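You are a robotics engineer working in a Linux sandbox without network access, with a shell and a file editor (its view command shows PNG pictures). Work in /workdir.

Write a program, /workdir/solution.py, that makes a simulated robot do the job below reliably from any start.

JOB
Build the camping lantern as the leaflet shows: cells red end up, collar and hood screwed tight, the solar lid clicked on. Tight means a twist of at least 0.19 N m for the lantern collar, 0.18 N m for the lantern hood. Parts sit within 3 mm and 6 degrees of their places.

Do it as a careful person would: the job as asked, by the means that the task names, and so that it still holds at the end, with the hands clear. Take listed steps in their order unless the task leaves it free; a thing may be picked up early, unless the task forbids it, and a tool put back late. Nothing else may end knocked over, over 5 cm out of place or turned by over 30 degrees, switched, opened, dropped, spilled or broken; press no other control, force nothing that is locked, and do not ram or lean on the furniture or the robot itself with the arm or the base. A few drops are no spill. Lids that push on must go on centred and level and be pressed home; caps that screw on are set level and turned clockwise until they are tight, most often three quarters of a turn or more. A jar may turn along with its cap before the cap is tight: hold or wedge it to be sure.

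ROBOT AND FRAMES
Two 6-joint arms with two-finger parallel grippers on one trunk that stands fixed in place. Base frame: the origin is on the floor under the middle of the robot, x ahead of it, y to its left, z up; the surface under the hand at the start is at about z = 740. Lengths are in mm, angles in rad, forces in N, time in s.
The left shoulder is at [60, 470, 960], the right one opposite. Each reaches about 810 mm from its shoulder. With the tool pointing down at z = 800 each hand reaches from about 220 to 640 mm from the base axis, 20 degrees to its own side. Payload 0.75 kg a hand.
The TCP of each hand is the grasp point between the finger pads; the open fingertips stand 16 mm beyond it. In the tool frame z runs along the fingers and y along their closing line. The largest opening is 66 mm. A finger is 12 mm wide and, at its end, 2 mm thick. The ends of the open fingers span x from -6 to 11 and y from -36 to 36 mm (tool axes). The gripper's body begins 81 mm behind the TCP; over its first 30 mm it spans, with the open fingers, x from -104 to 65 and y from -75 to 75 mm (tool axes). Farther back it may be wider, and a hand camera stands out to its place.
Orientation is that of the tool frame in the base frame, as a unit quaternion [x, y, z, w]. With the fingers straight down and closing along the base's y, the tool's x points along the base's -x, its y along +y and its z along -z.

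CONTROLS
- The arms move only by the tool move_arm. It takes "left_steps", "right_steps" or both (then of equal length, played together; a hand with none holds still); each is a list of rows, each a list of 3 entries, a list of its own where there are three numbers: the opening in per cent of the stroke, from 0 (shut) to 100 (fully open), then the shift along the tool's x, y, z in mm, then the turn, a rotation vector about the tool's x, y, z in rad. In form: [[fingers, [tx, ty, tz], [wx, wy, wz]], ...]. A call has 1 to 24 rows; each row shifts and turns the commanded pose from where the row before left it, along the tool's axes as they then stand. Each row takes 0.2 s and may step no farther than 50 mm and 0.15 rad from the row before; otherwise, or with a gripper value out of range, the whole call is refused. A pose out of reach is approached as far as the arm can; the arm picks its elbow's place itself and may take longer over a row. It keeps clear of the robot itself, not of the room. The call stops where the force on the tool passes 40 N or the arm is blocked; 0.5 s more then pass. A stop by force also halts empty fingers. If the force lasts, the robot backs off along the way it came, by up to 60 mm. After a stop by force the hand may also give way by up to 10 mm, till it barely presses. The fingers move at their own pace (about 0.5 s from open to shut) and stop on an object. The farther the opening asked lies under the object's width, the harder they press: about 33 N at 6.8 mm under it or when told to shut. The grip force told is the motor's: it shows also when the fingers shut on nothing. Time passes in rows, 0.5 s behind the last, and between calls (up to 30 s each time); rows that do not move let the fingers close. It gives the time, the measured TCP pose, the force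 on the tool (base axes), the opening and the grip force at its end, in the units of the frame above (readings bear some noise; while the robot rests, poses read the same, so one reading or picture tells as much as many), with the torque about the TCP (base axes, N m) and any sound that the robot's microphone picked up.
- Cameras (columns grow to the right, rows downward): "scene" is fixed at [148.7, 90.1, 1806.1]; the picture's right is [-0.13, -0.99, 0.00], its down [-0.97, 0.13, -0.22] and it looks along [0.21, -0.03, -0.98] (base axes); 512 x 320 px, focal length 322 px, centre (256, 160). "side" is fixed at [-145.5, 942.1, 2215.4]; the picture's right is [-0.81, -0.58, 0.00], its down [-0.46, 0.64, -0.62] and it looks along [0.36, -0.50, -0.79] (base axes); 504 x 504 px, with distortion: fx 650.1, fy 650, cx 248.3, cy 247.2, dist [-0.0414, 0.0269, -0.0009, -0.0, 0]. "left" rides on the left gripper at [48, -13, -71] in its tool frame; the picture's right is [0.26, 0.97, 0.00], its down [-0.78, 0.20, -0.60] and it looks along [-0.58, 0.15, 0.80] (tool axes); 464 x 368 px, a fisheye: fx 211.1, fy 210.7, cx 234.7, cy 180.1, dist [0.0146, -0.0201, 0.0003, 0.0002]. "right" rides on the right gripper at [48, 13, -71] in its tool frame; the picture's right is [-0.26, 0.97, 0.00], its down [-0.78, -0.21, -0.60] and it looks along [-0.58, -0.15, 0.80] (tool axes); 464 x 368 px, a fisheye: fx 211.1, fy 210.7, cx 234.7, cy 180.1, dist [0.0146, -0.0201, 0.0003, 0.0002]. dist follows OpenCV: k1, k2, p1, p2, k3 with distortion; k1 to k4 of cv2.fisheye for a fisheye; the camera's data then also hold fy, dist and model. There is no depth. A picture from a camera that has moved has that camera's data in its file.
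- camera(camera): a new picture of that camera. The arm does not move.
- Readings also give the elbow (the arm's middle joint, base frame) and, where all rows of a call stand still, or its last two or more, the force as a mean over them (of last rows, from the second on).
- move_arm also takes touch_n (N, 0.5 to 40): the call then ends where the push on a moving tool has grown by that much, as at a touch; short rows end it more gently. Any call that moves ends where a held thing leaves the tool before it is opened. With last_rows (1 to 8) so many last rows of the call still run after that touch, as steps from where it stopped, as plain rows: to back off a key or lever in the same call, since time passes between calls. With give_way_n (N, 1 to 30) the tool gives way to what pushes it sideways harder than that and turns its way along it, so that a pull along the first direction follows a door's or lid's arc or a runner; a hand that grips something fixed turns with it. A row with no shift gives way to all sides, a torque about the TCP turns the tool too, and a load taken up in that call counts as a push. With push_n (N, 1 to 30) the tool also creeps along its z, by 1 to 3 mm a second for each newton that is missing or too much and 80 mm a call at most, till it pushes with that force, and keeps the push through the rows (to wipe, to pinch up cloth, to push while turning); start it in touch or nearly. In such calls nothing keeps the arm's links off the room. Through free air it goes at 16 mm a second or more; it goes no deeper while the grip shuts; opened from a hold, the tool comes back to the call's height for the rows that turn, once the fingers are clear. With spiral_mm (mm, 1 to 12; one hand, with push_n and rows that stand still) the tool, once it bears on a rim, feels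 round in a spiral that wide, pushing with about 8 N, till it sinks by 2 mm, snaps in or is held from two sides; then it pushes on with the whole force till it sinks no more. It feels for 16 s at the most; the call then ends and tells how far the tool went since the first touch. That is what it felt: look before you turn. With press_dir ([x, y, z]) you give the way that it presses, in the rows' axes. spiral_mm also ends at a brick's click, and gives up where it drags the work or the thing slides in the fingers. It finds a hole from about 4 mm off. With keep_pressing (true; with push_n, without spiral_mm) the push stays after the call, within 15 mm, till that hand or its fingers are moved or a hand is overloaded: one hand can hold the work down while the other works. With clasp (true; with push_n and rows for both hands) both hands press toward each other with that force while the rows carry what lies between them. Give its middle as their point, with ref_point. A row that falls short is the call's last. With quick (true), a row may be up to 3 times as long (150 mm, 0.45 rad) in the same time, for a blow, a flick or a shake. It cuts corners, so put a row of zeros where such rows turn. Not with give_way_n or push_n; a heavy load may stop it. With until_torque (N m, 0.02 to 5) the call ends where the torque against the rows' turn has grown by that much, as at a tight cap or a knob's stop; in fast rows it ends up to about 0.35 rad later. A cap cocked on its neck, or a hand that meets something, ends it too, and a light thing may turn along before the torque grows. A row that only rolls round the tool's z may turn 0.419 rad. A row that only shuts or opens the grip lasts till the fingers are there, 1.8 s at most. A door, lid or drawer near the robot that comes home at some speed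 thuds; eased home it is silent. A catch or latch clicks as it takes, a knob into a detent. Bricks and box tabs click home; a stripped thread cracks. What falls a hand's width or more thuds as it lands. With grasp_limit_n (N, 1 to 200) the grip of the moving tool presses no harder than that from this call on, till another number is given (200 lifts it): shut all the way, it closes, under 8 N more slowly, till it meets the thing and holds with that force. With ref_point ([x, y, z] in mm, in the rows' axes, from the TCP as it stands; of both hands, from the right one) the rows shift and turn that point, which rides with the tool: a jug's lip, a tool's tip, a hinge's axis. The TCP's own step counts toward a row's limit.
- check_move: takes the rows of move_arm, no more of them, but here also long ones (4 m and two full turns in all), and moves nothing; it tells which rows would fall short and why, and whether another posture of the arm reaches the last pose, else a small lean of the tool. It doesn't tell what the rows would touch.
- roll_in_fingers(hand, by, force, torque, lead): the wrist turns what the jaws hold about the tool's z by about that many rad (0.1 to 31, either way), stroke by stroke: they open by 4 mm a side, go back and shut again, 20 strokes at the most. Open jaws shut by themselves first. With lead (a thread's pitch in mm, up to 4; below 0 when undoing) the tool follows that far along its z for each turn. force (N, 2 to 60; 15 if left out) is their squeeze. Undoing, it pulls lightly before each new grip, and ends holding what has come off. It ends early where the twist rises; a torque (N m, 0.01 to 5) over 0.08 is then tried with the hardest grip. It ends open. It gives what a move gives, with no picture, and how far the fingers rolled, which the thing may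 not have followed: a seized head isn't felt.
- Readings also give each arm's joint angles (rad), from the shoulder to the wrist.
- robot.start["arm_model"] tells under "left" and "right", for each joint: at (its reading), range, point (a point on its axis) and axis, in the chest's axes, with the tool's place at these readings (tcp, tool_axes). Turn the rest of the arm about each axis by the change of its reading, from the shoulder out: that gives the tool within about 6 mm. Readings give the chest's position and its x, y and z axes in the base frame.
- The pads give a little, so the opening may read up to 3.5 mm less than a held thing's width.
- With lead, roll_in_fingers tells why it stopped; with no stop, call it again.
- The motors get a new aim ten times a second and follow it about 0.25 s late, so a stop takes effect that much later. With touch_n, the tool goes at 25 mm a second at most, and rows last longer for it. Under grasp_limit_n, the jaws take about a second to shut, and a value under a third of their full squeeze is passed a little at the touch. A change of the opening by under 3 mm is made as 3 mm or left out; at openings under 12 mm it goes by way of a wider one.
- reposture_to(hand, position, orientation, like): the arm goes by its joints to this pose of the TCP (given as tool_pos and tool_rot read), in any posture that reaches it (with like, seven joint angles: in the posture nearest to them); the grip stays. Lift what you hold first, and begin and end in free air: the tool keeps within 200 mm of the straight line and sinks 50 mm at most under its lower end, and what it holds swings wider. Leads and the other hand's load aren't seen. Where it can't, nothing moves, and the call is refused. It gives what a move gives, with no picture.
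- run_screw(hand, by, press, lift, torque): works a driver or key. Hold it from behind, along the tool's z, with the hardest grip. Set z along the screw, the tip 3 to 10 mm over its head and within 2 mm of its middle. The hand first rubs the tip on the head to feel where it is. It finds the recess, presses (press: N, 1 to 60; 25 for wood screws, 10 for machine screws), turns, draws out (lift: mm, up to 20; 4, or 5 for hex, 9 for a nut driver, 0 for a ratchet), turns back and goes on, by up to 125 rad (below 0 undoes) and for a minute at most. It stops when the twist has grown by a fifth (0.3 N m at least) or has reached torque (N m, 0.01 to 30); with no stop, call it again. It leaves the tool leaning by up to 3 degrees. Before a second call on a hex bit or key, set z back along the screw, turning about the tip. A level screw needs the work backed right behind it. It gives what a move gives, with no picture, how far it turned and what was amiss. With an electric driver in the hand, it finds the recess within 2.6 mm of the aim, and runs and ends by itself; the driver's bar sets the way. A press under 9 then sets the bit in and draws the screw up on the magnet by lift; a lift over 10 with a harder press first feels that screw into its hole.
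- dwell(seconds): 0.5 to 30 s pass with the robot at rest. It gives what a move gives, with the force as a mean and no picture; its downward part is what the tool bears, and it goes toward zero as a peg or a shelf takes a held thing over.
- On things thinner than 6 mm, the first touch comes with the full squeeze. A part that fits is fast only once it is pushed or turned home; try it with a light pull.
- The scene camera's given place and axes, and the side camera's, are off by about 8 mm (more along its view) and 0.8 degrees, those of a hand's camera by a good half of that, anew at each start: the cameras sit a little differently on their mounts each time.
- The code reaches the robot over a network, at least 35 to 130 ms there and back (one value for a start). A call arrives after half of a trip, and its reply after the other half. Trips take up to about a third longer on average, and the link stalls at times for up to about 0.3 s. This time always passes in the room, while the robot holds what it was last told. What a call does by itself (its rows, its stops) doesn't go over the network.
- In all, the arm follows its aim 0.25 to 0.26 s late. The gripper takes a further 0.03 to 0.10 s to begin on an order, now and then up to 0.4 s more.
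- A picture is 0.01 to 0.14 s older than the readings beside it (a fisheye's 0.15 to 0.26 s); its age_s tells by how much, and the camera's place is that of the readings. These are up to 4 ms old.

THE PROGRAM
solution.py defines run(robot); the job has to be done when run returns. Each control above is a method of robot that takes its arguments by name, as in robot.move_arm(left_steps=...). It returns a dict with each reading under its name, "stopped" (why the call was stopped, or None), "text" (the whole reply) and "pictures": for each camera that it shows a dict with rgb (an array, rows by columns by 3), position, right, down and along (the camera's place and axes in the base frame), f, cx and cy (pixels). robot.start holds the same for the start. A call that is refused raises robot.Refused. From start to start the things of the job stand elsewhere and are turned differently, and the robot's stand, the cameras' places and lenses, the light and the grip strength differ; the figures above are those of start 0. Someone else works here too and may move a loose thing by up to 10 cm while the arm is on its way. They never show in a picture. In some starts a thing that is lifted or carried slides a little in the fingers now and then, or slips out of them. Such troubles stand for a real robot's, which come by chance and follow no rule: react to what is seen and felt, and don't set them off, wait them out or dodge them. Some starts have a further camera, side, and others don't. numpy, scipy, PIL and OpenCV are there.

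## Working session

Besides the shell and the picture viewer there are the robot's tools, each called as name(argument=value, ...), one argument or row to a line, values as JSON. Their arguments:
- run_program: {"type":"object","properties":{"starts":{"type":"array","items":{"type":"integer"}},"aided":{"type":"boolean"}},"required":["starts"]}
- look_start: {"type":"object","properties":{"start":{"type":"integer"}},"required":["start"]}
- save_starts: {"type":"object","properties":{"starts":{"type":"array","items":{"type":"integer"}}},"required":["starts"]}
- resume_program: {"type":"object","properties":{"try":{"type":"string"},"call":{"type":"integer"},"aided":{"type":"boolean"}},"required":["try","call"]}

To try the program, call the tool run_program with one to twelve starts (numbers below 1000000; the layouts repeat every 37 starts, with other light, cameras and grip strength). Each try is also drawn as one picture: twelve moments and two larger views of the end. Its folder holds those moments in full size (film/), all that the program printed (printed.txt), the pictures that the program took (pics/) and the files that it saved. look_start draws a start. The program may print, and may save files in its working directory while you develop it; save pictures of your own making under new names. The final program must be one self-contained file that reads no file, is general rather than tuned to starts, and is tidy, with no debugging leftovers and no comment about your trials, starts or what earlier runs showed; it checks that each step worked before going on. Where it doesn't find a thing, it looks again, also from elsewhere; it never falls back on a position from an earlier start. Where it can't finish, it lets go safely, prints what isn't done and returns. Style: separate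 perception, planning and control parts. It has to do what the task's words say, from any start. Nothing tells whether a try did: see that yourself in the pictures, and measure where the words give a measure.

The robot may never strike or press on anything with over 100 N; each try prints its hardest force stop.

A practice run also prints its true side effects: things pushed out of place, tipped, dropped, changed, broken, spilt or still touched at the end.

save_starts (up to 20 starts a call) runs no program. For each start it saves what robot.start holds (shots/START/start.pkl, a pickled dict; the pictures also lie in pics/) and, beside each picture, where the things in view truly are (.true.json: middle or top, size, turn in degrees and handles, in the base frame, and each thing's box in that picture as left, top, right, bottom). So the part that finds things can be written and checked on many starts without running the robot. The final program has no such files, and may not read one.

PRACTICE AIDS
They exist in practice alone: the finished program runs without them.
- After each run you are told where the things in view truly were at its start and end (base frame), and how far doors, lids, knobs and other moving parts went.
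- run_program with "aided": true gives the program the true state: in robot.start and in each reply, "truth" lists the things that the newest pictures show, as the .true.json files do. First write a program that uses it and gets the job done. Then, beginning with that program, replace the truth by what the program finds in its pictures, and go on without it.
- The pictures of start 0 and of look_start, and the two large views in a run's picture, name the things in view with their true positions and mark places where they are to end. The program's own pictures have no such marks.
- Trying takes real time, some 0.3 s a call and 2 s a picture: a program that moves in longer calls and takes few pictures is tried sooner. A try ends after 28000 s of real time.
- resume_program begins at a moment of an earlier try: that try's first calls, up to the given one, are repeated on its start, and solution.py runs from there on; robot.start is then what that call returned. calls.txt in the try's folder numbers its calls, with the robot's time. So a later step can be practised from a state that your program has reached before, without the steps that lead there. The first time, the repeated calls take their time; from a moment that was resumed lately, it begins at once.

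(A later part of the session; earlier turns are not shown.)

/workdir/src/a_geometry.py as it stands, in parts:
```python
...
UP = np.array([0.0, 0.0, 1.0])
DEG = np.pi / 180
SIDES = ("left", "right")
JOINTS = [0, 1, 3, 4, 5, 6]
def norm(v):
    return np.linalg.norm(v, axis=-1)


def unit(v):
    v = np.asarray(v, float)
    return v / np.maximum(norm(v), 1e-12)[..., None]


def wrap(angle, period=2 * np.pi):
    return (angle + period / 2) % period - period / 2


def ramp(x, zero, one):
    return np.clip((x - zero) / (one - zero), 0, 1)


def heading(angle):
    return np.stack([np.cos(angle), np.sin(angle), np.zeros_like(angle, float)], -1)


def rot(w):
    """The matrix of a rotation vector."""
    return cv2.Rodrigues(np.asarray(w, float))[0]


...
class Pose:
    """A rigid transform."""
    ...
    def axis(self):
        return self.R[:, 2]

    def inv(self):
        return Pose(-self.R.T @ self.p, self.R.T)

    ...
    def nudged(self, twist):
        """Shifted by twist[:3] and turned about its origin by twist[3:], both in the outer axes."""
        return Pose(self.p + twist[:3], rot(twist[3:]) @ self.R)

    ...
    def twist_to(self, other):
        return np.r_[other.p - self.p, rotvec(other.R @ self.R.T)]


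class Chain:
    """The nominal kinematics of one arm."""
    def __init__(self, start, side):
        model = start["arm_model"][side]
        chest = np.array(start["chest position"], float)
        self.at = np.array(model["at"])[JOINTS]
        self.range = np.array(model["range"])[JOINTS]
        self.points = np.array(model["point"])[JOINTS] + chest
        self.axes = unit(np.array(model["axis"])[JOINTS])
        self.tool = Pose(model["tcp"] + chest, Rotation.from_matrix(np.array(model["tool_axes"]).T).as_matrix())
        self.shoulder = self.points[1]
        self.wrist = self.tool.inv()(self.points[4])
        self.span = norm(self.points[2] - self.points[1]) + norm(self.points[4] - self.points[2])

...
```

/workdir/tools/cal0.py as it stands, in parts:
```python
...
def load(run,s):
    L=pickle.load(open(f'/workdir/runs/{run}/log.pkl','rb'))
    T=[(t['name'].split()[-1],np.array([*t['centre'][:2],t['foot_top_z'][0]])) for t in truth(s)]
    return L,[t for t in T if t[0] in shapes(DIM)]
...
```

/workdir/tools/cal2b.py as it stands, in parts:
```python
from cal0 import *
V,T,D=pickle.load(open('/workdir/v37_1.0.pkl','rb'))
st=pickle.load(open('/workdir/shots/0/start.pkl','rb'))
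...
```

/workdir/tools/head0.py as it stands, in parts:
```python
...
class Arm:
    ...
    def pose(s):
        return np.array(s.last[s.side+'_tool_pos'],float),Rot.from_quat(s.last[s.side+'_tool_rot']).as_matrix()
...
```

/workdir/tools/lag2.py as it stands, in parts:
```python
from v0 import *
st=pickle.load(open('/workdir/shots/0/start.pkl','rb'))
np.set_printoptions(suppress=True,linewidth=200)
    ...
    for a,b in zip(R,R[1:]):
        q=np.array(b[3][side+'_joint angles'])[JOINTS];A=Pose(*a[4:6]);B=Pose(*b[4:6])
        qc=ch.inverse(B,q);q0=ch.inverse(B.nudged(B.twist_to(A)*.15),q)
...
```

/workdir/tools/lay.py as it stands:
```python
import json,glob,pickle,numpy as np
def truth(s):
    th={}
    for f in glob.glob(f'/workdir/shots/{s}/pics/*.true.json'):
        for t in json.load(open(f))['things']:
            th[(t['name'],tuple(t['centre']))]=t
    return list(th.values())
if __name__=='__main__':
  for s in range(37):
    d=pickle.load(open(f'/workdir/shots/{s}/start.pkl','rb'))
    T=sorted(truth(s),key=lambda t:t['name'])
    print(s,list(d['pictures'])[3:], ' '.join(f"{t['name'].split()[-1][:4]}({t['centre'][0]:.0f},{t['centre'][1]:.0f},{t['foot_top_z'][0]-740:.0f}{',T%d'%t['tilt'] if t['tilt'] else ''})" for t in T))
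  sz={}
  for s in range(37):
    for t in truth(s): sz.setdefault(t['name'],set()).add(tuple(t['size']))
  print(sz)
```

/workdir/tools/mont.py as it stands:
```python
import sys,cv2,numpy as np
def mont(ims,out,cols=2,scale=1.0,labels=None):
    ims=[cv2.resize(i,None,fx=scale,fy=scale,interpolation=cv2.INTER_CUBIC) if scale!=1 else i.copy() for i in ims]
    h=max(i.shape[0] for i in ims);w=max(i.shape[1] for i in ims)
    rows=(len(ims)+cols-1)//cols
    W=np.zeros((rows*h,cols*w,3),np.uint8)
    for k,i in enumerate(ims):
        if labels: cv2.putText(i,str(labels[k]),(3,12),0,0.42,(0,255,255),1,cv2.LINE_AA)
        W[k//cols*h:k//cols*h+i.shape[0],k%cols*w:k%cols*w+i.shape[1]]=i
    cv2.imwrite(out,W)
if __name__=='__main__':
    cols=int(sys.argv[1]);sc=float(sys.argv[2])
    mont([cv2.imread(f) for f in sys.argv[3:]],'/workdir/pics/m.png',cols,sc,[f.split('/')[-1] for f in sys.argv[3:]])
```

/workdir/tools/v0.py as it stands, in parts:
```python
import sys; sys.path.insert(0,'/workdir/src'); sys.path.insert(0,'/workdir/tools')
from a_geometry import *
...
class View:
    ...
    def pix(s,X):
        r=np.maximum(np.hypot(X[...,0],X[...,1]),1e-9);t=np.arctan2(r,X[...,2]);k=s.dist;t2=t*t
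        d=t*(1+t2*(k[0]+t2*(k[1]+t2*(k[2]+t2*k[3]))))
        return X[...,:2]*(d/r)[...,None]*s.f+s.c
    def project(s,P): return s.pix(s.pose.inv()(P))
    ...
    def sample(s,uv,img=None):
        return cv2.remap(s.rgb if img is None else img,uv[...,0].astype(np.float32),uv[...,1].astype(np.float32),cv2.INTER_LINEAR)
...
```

View /workdir/pics/m.png

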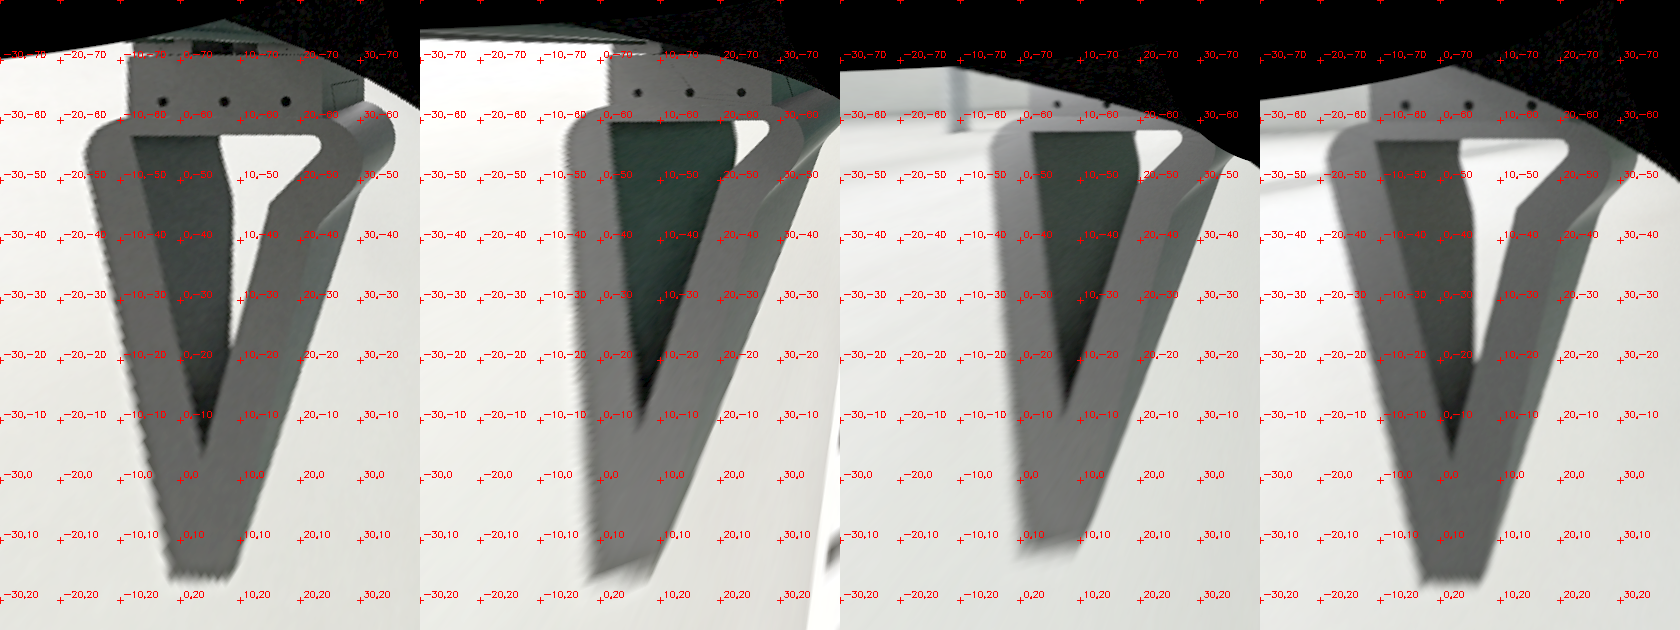

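```bash
cd /workdir/tools; cat > fing.py <<'E'
from v0 import *
import v0
np.set_printoptions(suppress=True,linewidth=200)
NOM={'left':Pose([47.9,-12.7,-70.5],rot([-0.5436,-0.4190,1.2648])),'right':Pose([47.9,12.7,-70.5],rot([-0.4474,-0.5828,1.7597]))}
G=[]
for run in ('005_start0','005_start37','005_start74'):
    L=pickle.load(open(f'/workdir/runs/{run}/log.pkl','rb'))
    for side in SIDES: G.append((side,[(View(l[2]),l[3][side+'_finger_gap']) for l in L if l[0]=='f' and l[1]==side][:5]))
for s in range(1,37):
    d=pickle.load(open(f'/workdir/shots/{s}/start.pkl','rb'))
    for side in SIDES: G.append((side,[(View(d['pictures'][side]),d[side+'_finger_gap'])]))
def segs(p):
    return [([p[0],0,14],[p[1],0,-50],[1,0,0],16,0),([-1,0,p[2]],[6,0,p[3]],[0,0,-1],5,0),([p[4],p[5],13],[p[6],p[7],-26],[-1,0,-1],12,0),([13,0,p[8]],[19,0,p[8]],[0,0,-1],4,1),([p[9],0,-30],[p[10],0,-43],[1,0,0],4,1)]
def pts(p,side,gap):
    P=[];T=[];D=[]
    for sg in (1,-1):
        far=(sg==1)==(side=='left')
        for k,(a,b,d,n,faronly) in enumerate(segs(p)):
            if not far and (faronly or gap<50 and k<2): continue
            a=np.array(a)*[1,sg,1];b=np.array(b)*[1,sg,1]
            for t in np.linspace(0,1,n): P.append(a+(b-a)*t+[0,sg*gap/2,0]);T.append(b-a);D.append(d)
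    return np.array(P),unit(np.array(T)),np.array(D)
def seekd(v,uv,nr,w):
    t=np.arange(-w-3,w+3.01,.5);m=-np.log(v.sample(uv[:,None]+nr[:,None]*t[None,:,None],v.raw)[...,1]+10.)
    cs=np.cumsum(np.pad(m,((0,0),(1,0))),1);k=np.arange(6,len(t)-6)
    sc=((cs[:,k]-cs[:,k-4])-(cs[:,k+5]-cs[:,k+1]))/4
    b=np.argmax(sc-0.2*(t[k]/w)**2,1);s=sc[np.arange(len(uv)),b];d=t[k][b];tt=np.arange(-2.5,2.51,.25)
    for it in range(2):
        C=(v.sample(uv[:,None]+nr[:,None]*(d[:,None]+tt)[...,None],v.raw)[...,1]/255)**1.5
        ci=C[:,:4].mean(1);co=C[:,-4:].mean(1)
        d=d+np.clip((np.clip((C-co[:,None])/(ci-co-1e-6)[:,None],-.2,1.2)[:,3:-3]-.5).sum(1)*.25,-1,1)
    return d,s>.4
p=np.array([-3,-16,16,16,8,2,19,15,-58,9.5,13.]);p0=p.copy()
X=np.zeros((len(G),6));sg=np.array([3,3,3,.005,.005,.005])
for it,w in enumerate((25,25,15,8,4,2,2)):
    M=[]
    for (side,vs),x in zip(G,X):
        m=[]
        for v,gap in vs:
            v.pose=NOM[side].nudged(x);P,T,D=pts(p,side,gap);uv=v.project(P);t=unit(v.project(P+.01*T)-uv);n=np.c_[t[:,1],-t[:,0]]
            n*=-np.sign(((v.project(P+.05*D)-uv)*n).sum(1))[:,None];d,ok=seekd(v,uv,n,w);m.append((uv+n*d[:,None],n*ok[:,None]))
        M.append(m)
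    def res(i,x,p):
        side,vs=G[i];ps=NOM[side].nudged(x).inv()
        return np.concatenate([((v.pix(ps(pts(p,side,gap)[0]))-uv)*n).sum(1) for (v,gap),(uv,n) in zip(vs,M[i])])
    for k in range(3):
        n=len(p);H=np.diag(np.r_[np.ones(n)/25,np.tile(1/sg**2,len(G))])*.1;g=H@np.r_[p-p0,X.ravel()];R=[]
        for i in range(len(G)):
            r=res(i,X[i],p);J=np.array([(res(i,X[i],p+e*1e-4)-r)/1e-4 for e in np.eye(n)]+[(res(i,X[i]+e*1e-6,p)-r)/1e-6 for e in np.eye(6)]).T
            wt=1/(1+(r/(w/5))**2)/(w/2)**2;ix=np.r_[:n,n+6*i:n+6*i+6];H[np.ix_(ix,ix)]+=J.T@(J*wt[:,None]);g[ix]+=J.T@(r*wt);R.append(r[r!=0])
        dx=-np.linalg.solve(H,g);p=p+dx[:n];X+=dx[n:].reshape(-1,6)
    print(w,np.percentile(abs(np.concatenate(R)),[50,90]).round(2),p.round(2))
X[:,3:]*=57.3
print(X[:6].round(2));print(X[::2].mean(0).round(2),X[1::2].mean(0).round(2),X.std(0).round(2),abs(X).max(0).round(2))
E
time python3 fing.py
```

```text
25 [0.8  3.57] [ -2.06 -13.47  15.9   16.63   9.43   0.86  17.65  16.95 -57.24  10.66  14.21]
25 [0.66 2.49] [ -2.08 -13.29  16.35  16.39   9.72   0.18  17.64  16.57 -57.4   10.69  14.09]
15 [0.57 2.14] [ -2.18 -13.44  16.6   16.64   9.69   0.4   17.77  16.3  -57.22  10.81  14.18]
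8 [0.44 1.81] [ -2.23 -13.57  17.08  17.11   9.69   0.96  18.13  15.7  -56.87  11.05  14.43]
4 [0.3  1.54] [ -2.17 -13.49  17.78  17.78   9.82   1.88  18.68  15.25 -56.33  11.53  14.95]
2 [0.2  1.24] [ -2.31 -13.41  18.15  18.15   9.73   2.59  18.91  14.9  -56.06  11.71  15.2 ]
2 [0.18 1.19] [ -2.79 -13.71  17.7   17.67   9.06   2.5   18.43  14.21 -56.58  11.1   14.61]
[[ 1.36  0.4  -1.11  0.41  0.79 -0.22]
 [-8.02 -5.67  4.92 -0.54 -0.26  0.18]
 [ 1.81 -0.31 -0.58  0.67  0.67  0.08]
 [-2.84 -0.34  6.99 -1.17  0.29  0.19]
 [-0.92  0.97 -1.69  1.12  0.11 -0.55]
 [-0.12 -1.45  0.63 -0.89  0.38  0.14]]
[0.19 2.84 0.03 1.24 0.03 0.55] [-0.29 -3.17  0.66 -1.4  -0.03 -0.63] [3.41 3.71 3.94 1.4  0.35 0.71] [10.95  9.53  9.85  2.61  0.84  1.4 ]
real	0m13.529s
user	0m13.373s
sys	0m0.304s
```

```bash
cd /workdir/tools; python3 - <<'E'
s=open('fing.py').read()
s=s.replace("            a=np.array(a)*[1,sg,1];b=np.array(b)*[1,sg,1]","            a,b=[(np.array(c,float)+[0,(k!=2)*(p[11]+p[12]*(16-c[2])/70),0])*[1,sg,1] for c in (a,b)]").replace("-58,9.5,13.])","-58,9.5,13.,0,1])").replace("(25,25,15,8,4,2,2)","(25,25,15,8,4,2,2,2)")
s+='''
ims=[]
for i,k in ((2,0),(2,3),(1,0),(1,3)):
    side,vs=G[i];v,gap=vs[k];im=cv2.resize((255*(v.raw[...,::-1]/255)**.55).astype(np.uint8),None,fx=2,fy=2)
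    uv,n=M[i][k];r=((v.project(pts(p,side,gap)[0])-uv)*n).sum(1)
    for u,nn,rr in zip(uv*2+.5,n,r): cv2.line(im,tuple(u.astype(int).tolist()),tuple((u+nn*rr*30).astype(int).tolist()),(0,0,255))
    ims.append(im[150:])
mont(ims,'/workdir/pics/m.png',2)
'''
open('fing.py','w').write(s)
E
python3 fing.py | tail -9
```

```text
2 [0.08 0.26] [ -2.91 -26.02  16.81  16.75   8.73   3.78  16.5   20.64 -55.19   7.35   9.97   0.08   7.02]
2 [0.08 0.26] [ -2.91 -26.02  16.81  16.76   8.73   3.78  16.5   20.64 -55.19   7.36   9.96   0.08   7.02]
[[ 2.6  -0.41 -1.75 -0.21  0.49  0.1 ]
 [-7.99 -4.95  3.89 -0.05 -0.05  0.11]
 [ 3.04 -2.08 -0.69 -0.41  0.25  0.11]
 [-1.91  0.74  7.55 -0.18 -0.18 -0.07]
 [-0.15 -0.67 -2.43  0.21 -0.04 -0.58]
 [ 0.81 -0.66 -0.22 -0.32  0.25 -0.1 ]]
[ 0.36 -0.47 -0.38 -0.25  0.02 -0.1 ] [-0.21 -0.17  0.29 -0.04  0.01 -0.05] [3.94 2.72 4.64 0.26 0.26 0.28] [12.54  8.25 11.08  0.73  0.69  0.83]
```

```bash
cd /workdir
cat > src/b_shapes.py <<'E'
from a_geometry import *  # build:drop


# ======================================================================================
# Perception: what the things look like
# ======================================================================================

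MAT_COLOUR = np.array([80.0, 145.0, 122.0])


def tint(rgb, name):
    """How much white-balanced pixels look like a colour: 0 to 1, or a level for "bright", "black" and "glass"."""
    r, g, b = rgb[..., 0] + 4, rgb[..., 1] + 4, rgb[..., 2] + 4
    if name == "green":
        return ramp(b / g, 0.74, 0.52) * ramp(r / g, 0.85, 0.7) * ramp(g, 25, 45)
    if name == "yellow":
        return ramp(b / r, 0.92, 0.65) * ramp(r / g, 0.68, 0.86) * ramp(r / g, 1.55, 1.35) * ramp(g, 40, 65)
    if name == "red":
        return ramp(r / g, 1.05, 1.4) * ramp(b / g, 0.55, 0.75) * ramp(r, 50, 80)
    if name == "pale":
        return ramp(r / g, 0.64, 0.8) * ramp(r / g, 1.4, 1.15) * ramp(b / g, 0.55, 0.72) * ramp(g, 50, 80)
    if name == "white":
        return ramp(r / g, 0.7, 0.86) * ramp(r / g, 1.4, 1.15) * ramp(b / g, 0.6, 0.75) * ramp(r, 110, 170)
    if name == "dark":
        return ramp(np.maximum(r, g), 125, 85)
    if name == "mat":
        return ramp(r / g, 0.76, 0.68) * ramp(b / g, 0.62, 0.72) * ramp(b / g, 1.1, 1.0) * ramp(g, 40, 60)
    if name == "bright":
        return np.log(r + g + b + 20) / 0.4
    if name == "black":
        return -np.log(g + 10) / 0.9
    return np.minimum(np.minimum(r, g), b) / np.maximum(np.maximum(r, g), b) / 0.1


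class Shape:
    """The edges, skin and bulk of a part, in its own frame: the origin is the middle of its underside.

    The profile runs up the outside; each entry is a radius, a height and the colour from there to the next.
    A part with corners is a prism, and its radii are those of its corners. A bore is (x, y, radius) in the top.
    """

    def __init__(self, *profile, corners=0, bores=(), period=0.0):
        self.profile = np.array([entry[:2] for entry in profile], float)
        self.colours = [entry[2] for entry in profile[:-1]]
        self.radius, self.height = self.profile.max(0)
        self.corners, self.bores, self.period = corners, bores, period
        self.clear = "glass" in self.colours
        self.slopes = unit(np.diff(self.profile, axis=0))
        self.drums = [(min(a[0], b[0]), a[1], b[1]) for a, b in zip(self.profile, self.profile[1:]) if b[1] > a[1]]
        creases = [self._ring(k) for k in range(1, len(profile) - 1)] + [self._bore(*bore) for bore in bores]
        if corners:
            creases.append(self._uprights())
        self.creases = [np.concatenate(column) for column in zip(*creases)]
        self.skin = self._skin()

    def _around(self, radius, count):
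        """Points round the axis and their outward directions."""
        angles = (np.arange(count) + 0.5) * 2 * np.pi / count
        if not self.corners:
            return heading(angles) * radius, heading(angles)
        off = wrap(angles, 2 * np.pi / self.corners)
        return heading(angles) * (radius * np.cos(np.pi / self.corners) / np.cos(off))[:, None], heading(angles - off)

    @staticmethod
    def _crease(points, normals, inward, colours, convex):
        count = len(points)
        return (points, np.stack(np.broadcast_arrays(*normals), 1), np.stack(np.broadcast_arrays(*inward), 1),
                np.array([colours] * count, dtype="U8"), np.full(count, convex))

    def _ring(self, k):
        radius, height = self.profile[k]
        points, out = self._around(radius, 72 if radius > 15 else 24)
        (ar, az), (br, bz) = self.slopes[k - 1:k + 1]
        return self._crease(points + UP * height, (out * az - UP * ar, out * bz - UP * br),
                            (-out * ar - UP * az, out * br + UP * bz), self.colours[k - 1:k + 1], ar * bz > az * br)

    def _bore(self, x, y, radius):
        out = heading(np.linspace(0, 2 * np.pi, 24 if radius > 5 else 12, endpoint=False))
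        return self._crease(out * radius + (x, y, self.height), (0 * out, UP), (-UP, out), ("", "bright"), True)

    def _uprights(self):
        heights = np.arange(2, self.height, 4)
        half = np.pi / self.corners
        angles = np.repeat((2 * np.arange(self.corners) + 1) * half, len(heights))
        points = heading(angles) * self.radius + np.tile(heights, self.corners)[:, None] * UP
        return self._crease(points, (heading(angles - half), heading(angles + half)),
                            (heading(angles - half - np.pi / 2), heading(angles + half + np.pi / 2)),
                            self.colours[1:2] * 2, True)

    def _skin(self):
        patches = []
        for a, b, (dr, dz), colour in zip(self.profile, self.profile[1:], self.slopes, self.colours):
            bands = max(1, round(norm(b - a) / 6))
            for radius, height in a + (b - a) * (np.arange(bands)[:, None] + 0.5) / bands:
                points, out = self._around(radius, max(8, round(radius)))
                patches.append((points + UP * height, out * dz - UP * dr, np.full(len(points), colour, dtype="U8")))
        return [np.concatenate(column) for column in zip(*patches)]

    def _flanks(self, eye):
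        """Where the round walls turn away from the eye."""
        for a, b, colour in zip(self.profile, self.profile[1:], self.colours):
            if self.corners or not colour or b[1] - a[1] < 3:
                continue
            cosine = (a[0] + (eye[2] - a[1]) * (b[0] - a[0]) / (b[1] - a[1])) / max(np.hypot(*eye[:2]), 1e-6)
            if abs(cosine) < 1:
                count = round((b[1] - a[1]) / 3)
                rz = a + (b - a) * (np.arange(count)[:, None] + 0.5) / count
                for sign in (1, -1):
                    out = np.tile(heading(np.arctan2(eye[1], eye[0]) + sign * np.arccos(cosine)), (count, 1))
                    yield (out * rz[:, :1] + UP * rz[:, 1:], unit(out * (b[0] - a[0]) + UP * (b[1] - a[1])), -out,
                           np.full(count, colour, dtype="U8"), np.ones(count, bool))

    def edges(self, eye):
        """The edges that face the eye: points, tangents, ways into the face, its colour, and if it's an outline."""
        points, normals, inward, colours, convex = self.creases
        facing = np.einsum("nki,ni->nk", normals, unit(eye - points))
        front = facing > 0
        outline = (front[:, 0] != front[:, 1]) & convex
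        border = front.all(1) & (colours[:, 0] != colours[:, 1])
        shaded = (facing > 0.15).all(1) & ~border & convex & (normals[:, 1, 2] > 0.9)
        rows, face = np.arange(len(points)), (front[:, 1] & ~(border & (colours[:, 1] == ""))).astype(int)
        colour = np.where(shaded, "bright", colours[rows, face])
        keep = (outline | border | shaded) & (colour != "")
        found = (points, np.cross(normals[:, 1], inward[:, 1]), inward[rows, face], colour, outline)
        return [np.concatenate(column) for column in zip([column[keep] for column in found], *self._flanks(eye))]

    def hit(self, eye, points, beyond=False, margin=-0.25):
        """Whether the sight lines to the points pass through the part before them, or else beyond them."""
        way = points - eye
        a, b = np.maximum((way[:, :2] ** 2).sum(1), 1e-9), way[:, :2] @ eye[:2]
        rise = np.where(np.abs(way[:, 2]) < 1e-9, 1e-9, way[:, 2])
        hits = np.zeros(len(points), bool)
        for radius, low, high in self.drums:
            radius = radius * (np.cos(np.pi / self.corners) if self.corners else 1) + margin
            root = np.sqrt(np.maximum(b * b - a * (eye[:2] @ eye[:2] - radius ** 2), 0))
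            ends = np.sort([(low - margin - eye[2]) / rise, (high + margin - eye[2]) / rise], 0)
            enter, leave = np.maximum((-b - root) / a, ends[0]), np.minimum((-b + root) / a, ends[1])
            hits += (enter < leave) & ((leave > 1) if beyond else (enter < 1) & (leave > 0))
        return hits


CELL_HOLES = heading(np.arange(3) * 2 * np.pi / 3) * 14.5
SHAPES = {
    "foot": Shape((0, 0, "green"), (29, 0, "green"), (29, 30, "green"), (25.2, 30, "green"), (25.2, 40, "green"),
                  (0, 40), bores=[(x, y, 7.8) for x, y, _ in CELL_HOLES], period=2 * np.pi / 3),
    "cell": Shape((0, 0, "pale"), (7, 0, "pale"), (7, 39, "red"), (7, 48.5, "red"), (3, 48.5, ""), (0, 48.5)),
    "collar": Shape((0, 0, "yellow"), (29, 0, "yellow"), (29, 30, "yellow"), (23.5, 30, "yellow"),
                    (23.5, 36, "yellow"), (2.5, 36, ""), (2.5, 106, ""), (0, 106)),
    "tower": Shape((0, 0, "pale"), (10.4, 0, "pale"), (10.4, 40, "pale"), (0, 40), corners=6, bores=[(0, 0, 3)],
                   period=np.pi / 3),
    "globe": Shape((24.5, 0, "glass"), (26.5, 0, "glass"), (26.5, 60, "bright"), (24.5, 60, ""), (24.5, 0)),
    "cone": Shape((0, 0, ""), (12, 0, ""), (24, 14, ""), (26.5, 14, ""), (26.5, 18, "white"), (0, 18),
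                  bores=[(0, 0, 3)]),
    "hood": Shape((0, 0, "green"), (29, 0, "green"), (29, 14, "green"), (20, 14, "green"), (20, 18, "green"), (0, 18)),
    "lid": Shape((0, 0, "yellow"), (26.2, 0, "yellow"), (26.2, 10, "yellow"), (0, 10)),
}

# A finger, in the tool's axes, with y counted outward from where its tip touches.
FINGERTIP = 16.3
FINGER_SECTIONS = np.array([[(x, y, z) for x in xs for y in ys] for xs, ys, z in (
    ((-2, 8), (0, 2.2), FINGERTIP), ((-21, 19), (5, 25), -36), ((-26, 29), (6, 31), -47), ((-28, 29), (7, 36), -60),
    ((-24, 24), (8, 42), -81))], float)
# Its sharp edges: both ends, the way into the finger, and the least opening at which each finger shows them.
FINGER_EDGES = (((-2.9, 0.3, 13.5), (-26.0, 6.7, -50.5), (1, 0, 0), 0, 50),
                ((-1.0, 0.0, 16.3), (6.0, 0.0, 16.3), (0, 0, -1), 0, 50),
                ((8.7, 3.8, 12.5), (16.5, 20.6, -26.5), (-1, 0, -1), 0, 0),
                ((13.0, 7.2, -55.7), (19.0, 7.2, -55.7), (0, 0, -1), 0, np.inf),
                ((7.4, 4.7, -30.5), (10.0, 6.0, -43.5), (1, 0, 0), 0, np.inf))


class Thing:
    """A part and its pose: in the base frame, or in the tool's frame while it is held."""

    def __init__(self, kind, pose):
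        self.kind, self.pose = kind, pose

    @property
    def shape(self):
        return SHAPES[self.kind]

    @property
    def upright(self):
        return self.pose.axis[2] > 0.9

    @property
    def middle(self):
        return self.pose(UP * min(self.shape.height, 36 if self.kind == "collar" else np.inf) / 2)

    def within(self, frame):
        return Thing(self.kind, frame @ self.pose)
E
cat > src/c_vision.py <<'E'
from b_shapes import *  # build:drop


# ======================================================================================
# Perception: pictures, and fitting shapes to them
# ======================================================================================

class View:
    """A picture of a hand's fisheye camera, with the arm's state at that moment."""

    def __init__(self, picture, model, q, gap, held=None):
        rgb = picture["rgb"].astype(np.float32)
        coarse = rgb[::3, ::3]
        mat = coarse[tint(coarse, "mat") > 0.9]
        if len(mat) > 600:
            model.balance = MAT_COLOUR / np.median(mat, 0)
        self.rgb = rgb * model.balance.astype(np.float32)
        self.focal = np.array([picture["f"], picture["fy"]])
        self.centre = np.array([picture["cx"], picture["cy"]])
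        self.bend = np.r_[picture["dist"][::-1], 1]
        self.model, self.q, self.gap, self.held = model, q, gap, held
        self.place()

    def place(self):
        """Takes the camera's pose from the arm's model, and marks the pixels that show the room."""
        self.tool = self.model.forward(self.q)
        self.pose = self.tool @ self.model.mount
        free = np.zeros(self.rgb.shape[:2], np.uint8)
        cv2.circle(free, tuple(int(c) for c in self.centre), int(self.focal[0] * 1.05), 1, -1)
        for sign in (1, -1):
            corners = self.pixels(self.model.mount.inv()((FINGER_SECTIONS + (0, self.gap / 2, 0)) * (1, sign, 1)))
            for pair in zip(corners, corners[1:]):
                cv2.fillConvexPoly(free, cv2.convexHull(np.concatenate(pair).round().astype(np.int32)), 0)
        self.free = cv2.erode(free, np.ones((5, 5), np.uint8), borderValue=0)

    def pixels(self, points):
        """Where points, given in the camera's axes, lie in the picture."""
        off = np.maximum(norm(points[..., :2]), 1e-9)
        angle = np.minimum(np.arctan2(off, points[..., 2]), 1.6)
        return points[..., :2] * (angle * np.polyval(self.bend, angle ** 2) / off)[..., None] * self.focal + self.centre

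    def project(self, points):
        return self.pixels(self.pose.inv()(points))

    def rays(self, pixels):
        flat = (np.asarray(pixels, float) - self.centre) / self.focal
        angle = off = np.maximum(norm(flat), 1e-9)
        for _ in range(5):
            angle = off / np.polyval(self.bend, angle ** 2)
        return np.concatenate([flat * (np.sin(angle) / off)[..., None], np.cos(angle)[..., None]], -1) @ self.pose.R.T

    def on_level(self, pixels, z):
        """Where the pixels' sight lines meet a level."""
        rays = self.rays(pixels)
        return self.pose.p + rays * ((z - self.pose.p[2]) / np.minimum(rays[..., 2:], -1e-3))

    def sample(self, pixels, image=None):
        image = self.rgb if image is None else image
        grid = pixels.astype(np.float32).reshape(len(pixels), -1, 2)
        return cv2.remap(image, grid, None, cv2.INTER_LINEAR).reshape(pixels.shape[:-1] + image.shape[2:])

    def shows(self, points, things=()):
        """Whether points are in the picture, and neither behind a finger nor behind one of the things."""
        shown = self.sample(self.project(points), self.free) > 0
        for thing in things:
            if not thing.shape.clear:
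                local = thing.pose.inv()
                shown &= ~thing.shape.hit(local(self.pose.p), local(points))
        if self.held:
            local = (self.tool @ self.held.pose).inv()
            shown &= ~self.held.shape.hit(local(self.pose.p), local(points), margin=1.2)
        return shown

    def across(self, points, tangents, inward):
        """The pixels of edge points, and the directions that lead out across the edges."""
        pixels = self.project(points)
        along = unit(self.project(points + 0.01 * tangents) - pixels)
        normals = np.c_[along[:, 1], -along[:, 0]]
        into = ((self.project(points + 0.01 * inward) - pixels) * normals).sum(1)
        return pixels, normals * np.where(into > 0, -1, 1)[:, None]

    def seek_edges(self, pixels, normals, colour, reach):
        """Seeks along the normals where the colour ends. Gives how far out that is, and whether it was found."""
        steps = np.arange(-reach - 2, reach + 2.01, 0.5)
        level = tint(self.sample(pixels[:, None] + normals[:, None] * steps[:, None]), colour)
        sums = np.cumsum(np.pad(level, ((0, 0), (1, 0))), 1)
        at = np.arange(4, len(steps) - 4)
        drop = (sums[:, at] - sums[:, at - 4] - sums[:, at + 5] + sums[:, at + 1]) / 4
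        best = np.argmax(np.tanh(drop) - 0.15 * (steps[at] / reach) ** 2, 1)
        offsets = steps[at][best]
        window = np.arange(-2.5, 2.51, 0.25)
        for _ in range(2):
            light = self.sample(pixels[:, None] + normals[:, None] * (offsets[:, None] + window)[..., None]) ** 1.5
            outside = light[:, -4:].mean(1, keepdims=True)
            contrast = light[:, :4].mean(1, keepdims=True) - outside
            share = ((light - outside) * contrast).sum(-1) / ((contrast ** 2).sum(-1) + 1e-3)
            offsets = offsets + np.clip((np.clip(share[:, 3:-3], -0.2, 1.2) - 0.5).sum(1) / 4, -0.7, 0.7)
        return offsets, drop[np.arange(len(pixels)), best] > 0.45

    def edges_of(self, thing, things, reach):
        """Matches a thing's edges: their points, the pixels found, the normals and whether each was found."""
        points, tangents, inward, colours, outline = thing.shape.edges(thing.pose.inv()(self.pose.p))
        points, tangents, inward = thing.pose(points), tangents @ thing.pose.R.T, inward @ thing.pose.R.T
        keep = self.shows(points, things) if len(points) else np.zeros(0, bool)
        for other in things:
            local = other.pose.inv()
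            alike = outline & np.isin(colours, other.shape.colours) & (colours != "bright")
            keep &= ~(alike & other.shape.hit(local(self.pose.p), local(points), beyond=True))
        points, colours = points[keep], colours[keep]
        pixels, normals = self.across(points, tangents[keep], inward[keep])
        found = np.zeros(len(points), bool)
        for colour in set(colours):
            these = colours == colour
            offsets, found[these] = self.seek_edges(pixels[these], normals[these], colour, reach)
            pixels[these] += normals[these] * offsets[:, None]
        return points, pixels, normals, found

    def share(self, points, colour, things=()):
        """How much of what shows at the points has the colour; nan where too few of them show."""
        shown = self.shows(points, things)
        return tint(self.sample(self.project(points[shown])), colour).mean() if shown.sum() > 2 else np.nan

    def likeness(self, thing, things=()):
        """How well the worst of a thing's colours shows where it should."""
        points, normals, colours = thing.shape.skin
        points = thing.pose(points)
        front = (normals @ thing.pose.R.T * unit(self.pose.p - points)).sum(1) > 0.35
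        shares = [self.share(points[front & (colours == colour)], colour, [thing, *things])
                  for colour in set(colours[front]) - {"", "glass", "bright"}]
        return min((share for share in shares if np.isfinite(share)), default=float(thing.shape.clear))


class Fit:
    """The pose of a rigid group of things that best explains the edges in some views.

    The things' poses are given in the group's frame. That frame is sought near `start`, with `spread` as the
    doubt about its shift and turn. It stands in the base frame, or in the tool's frame with `in_hand`.
    """

    EDGE_NOISE = 0.8

    def __init__(self, views, things, start, spread, reaches=(6, 3, 2), others=(), in_hand=False):
        self.pose = start
        prior = np.diag(1 / np.maximum(np.array(spread, float), 1e-5) ** 2)
        for reach in reaches:
            matches = [self._match(view, things, others, reach, view.tool if in_hand else Pose()) for view in views]
            self.expected = sum(match[-1] for match in matches)
            for _ in range(4):
                misses, slopes = (np.concatenate(part) for part in zip(*(self._misses(*m[:-1]) for m in matches)))
                weights = 1 / (1 + (misses / (reach / 4)) ** 2) / self.EDGE_NOISE ** 2
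                self.information = slopes.T @ (slopes * weights[:, None])
                pull = slopes.T @ (weights * misses) + prior @ start.twist_to(self.pose)
                self.pose = self.pose.nudged(-np.linalg.solve(self.information + prior, pull))
        self.misses = misses
        self.matched = int((np.abs(misses) < 1.0).sum())
        self.support = self.matched / max(self.expected, 12)
        self.doubt = np.sqrt(np.diag(np.linalg.inv(self.information + prior)))

    def _match(self, view, things, others, reach, parent):
        frame = parent @ self.pose
        placed = [thing.within(frame) for thing in things]
        points, pixels, normals, found = (np.concatenate(column) for column in zip(
            *(view.edges_of(thing, [*placed, *others], reach) for thing in placed)))
        return view, view.pose.inv() @ parent, frame.inv()(points[found]), pixels[found], normals[found], len(found)

    def _misses(self, view, to_camera, points, pixels, normals):
        """How far the edges lie off, and how that changes with the group's pose."""
        points = self.pose(points)
        shifted = view.pixels(to_camera(points + np.r_[np.zeros((1, 3)), np.eye(3) * 0.01][:, None]))
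        misses = ((shifted - pixels) * normals).sum(-1)
        slopes = (misses[1:] - misses[0]).T / 0.01
        return misses[0], np.c_[slopes, np.cross(points - self.pose.p, slopes)]


def fit_mount(model, views):
    """Finds how the camera sits on the hand, from the edges of the fingers at several openings."""
    nominal, spread = model.mount, np.array([4, 4, 4, 0.005, 0.005, 0.005])
    twist = np.zeros(6)
    for reach in (30, 30, 20, 10, 5, 2):
        matches = []
        for view in views:
            edges = []
            for (first, last, inward, *least), sign in itertools.product(FINGER_EDGES, (1, -1)):
                if view.gap >= least[int(sign * nominal.p[1] > 0)]:
                    line = np.linspace(first, last, 4 + int(norm(np.subtract(first, last)) / 6))
                    line = (line + (0, view.gap / 2, 0)) * (1, sign, 1)
                    edges += [(point, unit(line[-1] - line[0]), inward) for point in line]
            points, tangents, inward = np.array(edges).transpose(1, 0, 2)
            view.pose = nominal.nudged(twist)
            pixels, normals = view.across(points, tangents, inward)
            offsets, found = view.seek_edges(pixels, normals, "black", reach)
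            matches.append((points[found], (pixels + normals * offsets[:, None])[found], normals[found]))
        points, pixels, normals = (np.concatenate(column) for column in zip(*matches))
        for _ in range(4):
            misses = np.array([((views[0].pixels(nominal.nudged(twist + step).inv()(points)) - pixels) * normals).sum(1)
                               for step in np.r_[np.zeros((1, 6)), np.eye(6) * 1e-5]])
            slopes = (misses[1:] - misses[0]).T / 1e-5
            weights = 1 / ((reach / 5) ** 2 + misses[0] ** 2)
            twist -= np.linalg.solve(slopes.T @ (slopes * weights[:, None]) + np.diag(spread ** -2.0),
                                     slopes.T @ (weights * misses[0]) + twist / spread ** 2)
    model.mount = nominal.nudged(twist)
    return np.median(np.abs(misses[0])) < 0.5


class ArmModel:
    """Where an arm's tool and camera truly are, given its readings."""

    SPREAD = np.array([0.015, 0.015, 0.02, 0.035, 0.035, 0.04, 6, 6, 4])

    def __init__(self, start, side):
        self.chain = Chain(start, side)
        self.errors = np.zeros(9)
        self.balance = np.ones(3)
        picture = start["pictures"][side]
        axes = Rotation.from_matrix(np.array([picture["right"], picture["down"], picture["along"]]).T)
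        self.mount = self.chain.tool.inv() @ Pose(picture["position"], axes.as_matrix())

    def forward(self, q):
        return self.chain.forward(q + self.errors[:6]).shifted(self.errors[6:])

    def inverse(self, pose, q):
        q = self.chain.inverse(pose.shifted(-self.errors[6:]), q + self.errors[:6])
        return None if q is None else q - self.errors[:6]
E
cat > tools/dims.py <<'E'
import sys; sys.path[:0]=['/workdir/src','/workdir/tools']
import pickle,v0
V0,T0,D=pickle.load(open('/workdir/v37_1.0.pkl','rb'))
from c_vision import *
from lay import truth
from mont import mont
np.set_printoptions(suppress=True,linewidth=200)
st=pickle.load(open('/workdir/shots/0/start.pkl','rb'))
L=pickle.load(open('/workdir/runs/005_start37/log.pkl','rb'))
M={s:ArmModel(st,s) for s in SIDES}
mk=lambda l:View(l[2],M[l[1]],np.array(l[3][l[1]+'_joint angles'])[JOINTS],l[3][l[1]+'_finger_gap'])
for s in SIDES: print(fit_mount(M[s],[mk(l) for l in L if l[0]=='f' and l[1]==s][:4]),M[s].mount.p)
M['left'].errors=np.r_[np.radians([-.96,-.1,.65,2.64,-.4,1.11]),1.2,2.8,4.1];M['right'].errors=np.r_[np.radians([-.27,-.5,.7,1.04,2.13,-2.56]),10.4,-1.8,0]
V=[mk(l) for l in L if l[0]!='f']
T=[Thing(t['name'].split()[-1],Pose([*t['centre'][:2],t['foot_top_z'][0]],rot(UP*t['yaw']*DEG))) for t in truth(0)]
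def crop(v,t,pts=None,n=300):
    uv=v.project(t.middle);h=max(t.shape.radius*1.5,30)*211/norm(v.pose.p-t.middle);s=n/(2*h)
    A=np.array([[s,0,n/2-s*uv[0]],[0,s,n/2-s*uv[1]]]);im=cv2.warpAffine(v.rgb.clip(0,255).astype(np.uint8)[...,::-1],A,(n,n),flags=cv2.INTER_CUBIC)
    P,px,nr,f=v.edges_of(t,[t],2)
    for u,ff in zip(v.project(P),f): cv2.circle(im,tuple((A@np.r_[u,1]).round().astype(int).tolist()),1,(255,0,255) if ff else (255,0,0),-1)
    return im
if __name__=='__main__':
  ims=[]
  for t in T[:1]+T[3:]:
    c=sorted([v for v in V if v.shows(t.pose(t.shape.skin[0])).mean()>.95],key=lambda v:norm(v.pose.p-t.pose.p))
    for v in (c[0],c[3],c[8]):
        fs=[Fit([v],[Thing(t.kind,Pose())],t.pose.nudged(np.r_[0,0,0,0,0,a]),[5,5,3,.003,.003,.3]) for a in (np.arange(4)/4*t.shape.period if t.shape.period else [0])]
        f=max(fs,key=lambda f:f.support)
        print(t.kind,int(norm(v.pose.p-t.pose.p)),f.matched,f.expected,np.median(abs(f.misses)).round(2),t.pose.twist_to(f.pose).round(2))
        ims.append(crop(v,Thing(t.kind,f.pose)))
  mont(ims,'/workdir/pics/m.png',6)
E
cd tools; time python3 dims.py
```

```text
True [ 51.02027534 -14.78847018 -71.66204017]
True [ 46.0634959   13.36683933 -63.46321007]
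foot 201 205 235 0.4 [ 1.19 -1.49  0.71 -0.   -0.    1.55]
foot 237 166 173 0.28 [ 1.4   0.57 -0.32 -0.    0.    1.57]
foot 264 206 213 0.21 [ 1.04  0.41 -0.98 -0.   -0.   -0.54]
cell 264 75 102 0.12 [ 1.94  3.22 -0.41  0.   -0.    0.1 ]
cell 281 61 102 0.31 [0.62 1.03 2.17 0.   0.   0.15]
cell 301 89 99 0.18 [ 0.04  2.34 -0.11  0.    0.    0.21]
tower 295 56 56 0.16 [-0.8   1.34 -0.1  -0.   -0.   -0.  ]
tower 333 56 56 0.31 [-1.51  0.33 -1.19 -0.    0.    0.3 ]
tower 428 64 64 0.26 [0.26 1.9  1.32 0.   0.   0.02]
globe 227 136 210 0.64 [ 0.22 -0.59  2.   -0.    0.   -0.06]
globe 255 134 212 0.72 [ 0.16 -0.95  0.27  0.   -0.    0.02]
globe 275 135 210 0.66 [-0.57 -0.59  0.41 -0.   -0.   -0.02]
cone 128 84 84 0.25 [-0.96 -1.55  1.08 -0.   -0.   -0.11]
cone 167 84 84 0.17 [-1.44 -1.55  0.26  0.    0.   -0.11]
cone 275 84 84 0.2 [ 0.89  0.22  2.36  0.   -0.   -0.26]
collar 192 149 173 0.46 [ 1.83 -0.01 -0.43  0.    0.   -0.03]
collar 243 109 140 0.24 [-0.02  2.13  0.76  0.    0.   -0.15]
collar 260 124 147 0.4 [-1.12  1.96  4.94  0.    0.    0.18]
hood 135 96 151 0.76 [ 1.21  0.07 -0.14  0.   -0.   -0.11]
hood 264 109 118 0.26 [-0.02 -1.66 -1.87  0.   -0.    0.16]
hood 294 138 140 0.12 [-1.22 -1.83 -1.34  0.    0.   -0.11]
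lid 241 78 78 0.13 [-0.29 -1.03 -0.49 -0.   -0.    0.04]
lid 261 100 100 0.32 [-0.82 -1.36 -1.06  0.   -0.    0.03]
lid 283 85 96 0.28 [-0.74  0.04 -0.62 -0.    0.   -0.07]
real	0m1.564s
user	0m1.330s
sys	0m0.362s
```

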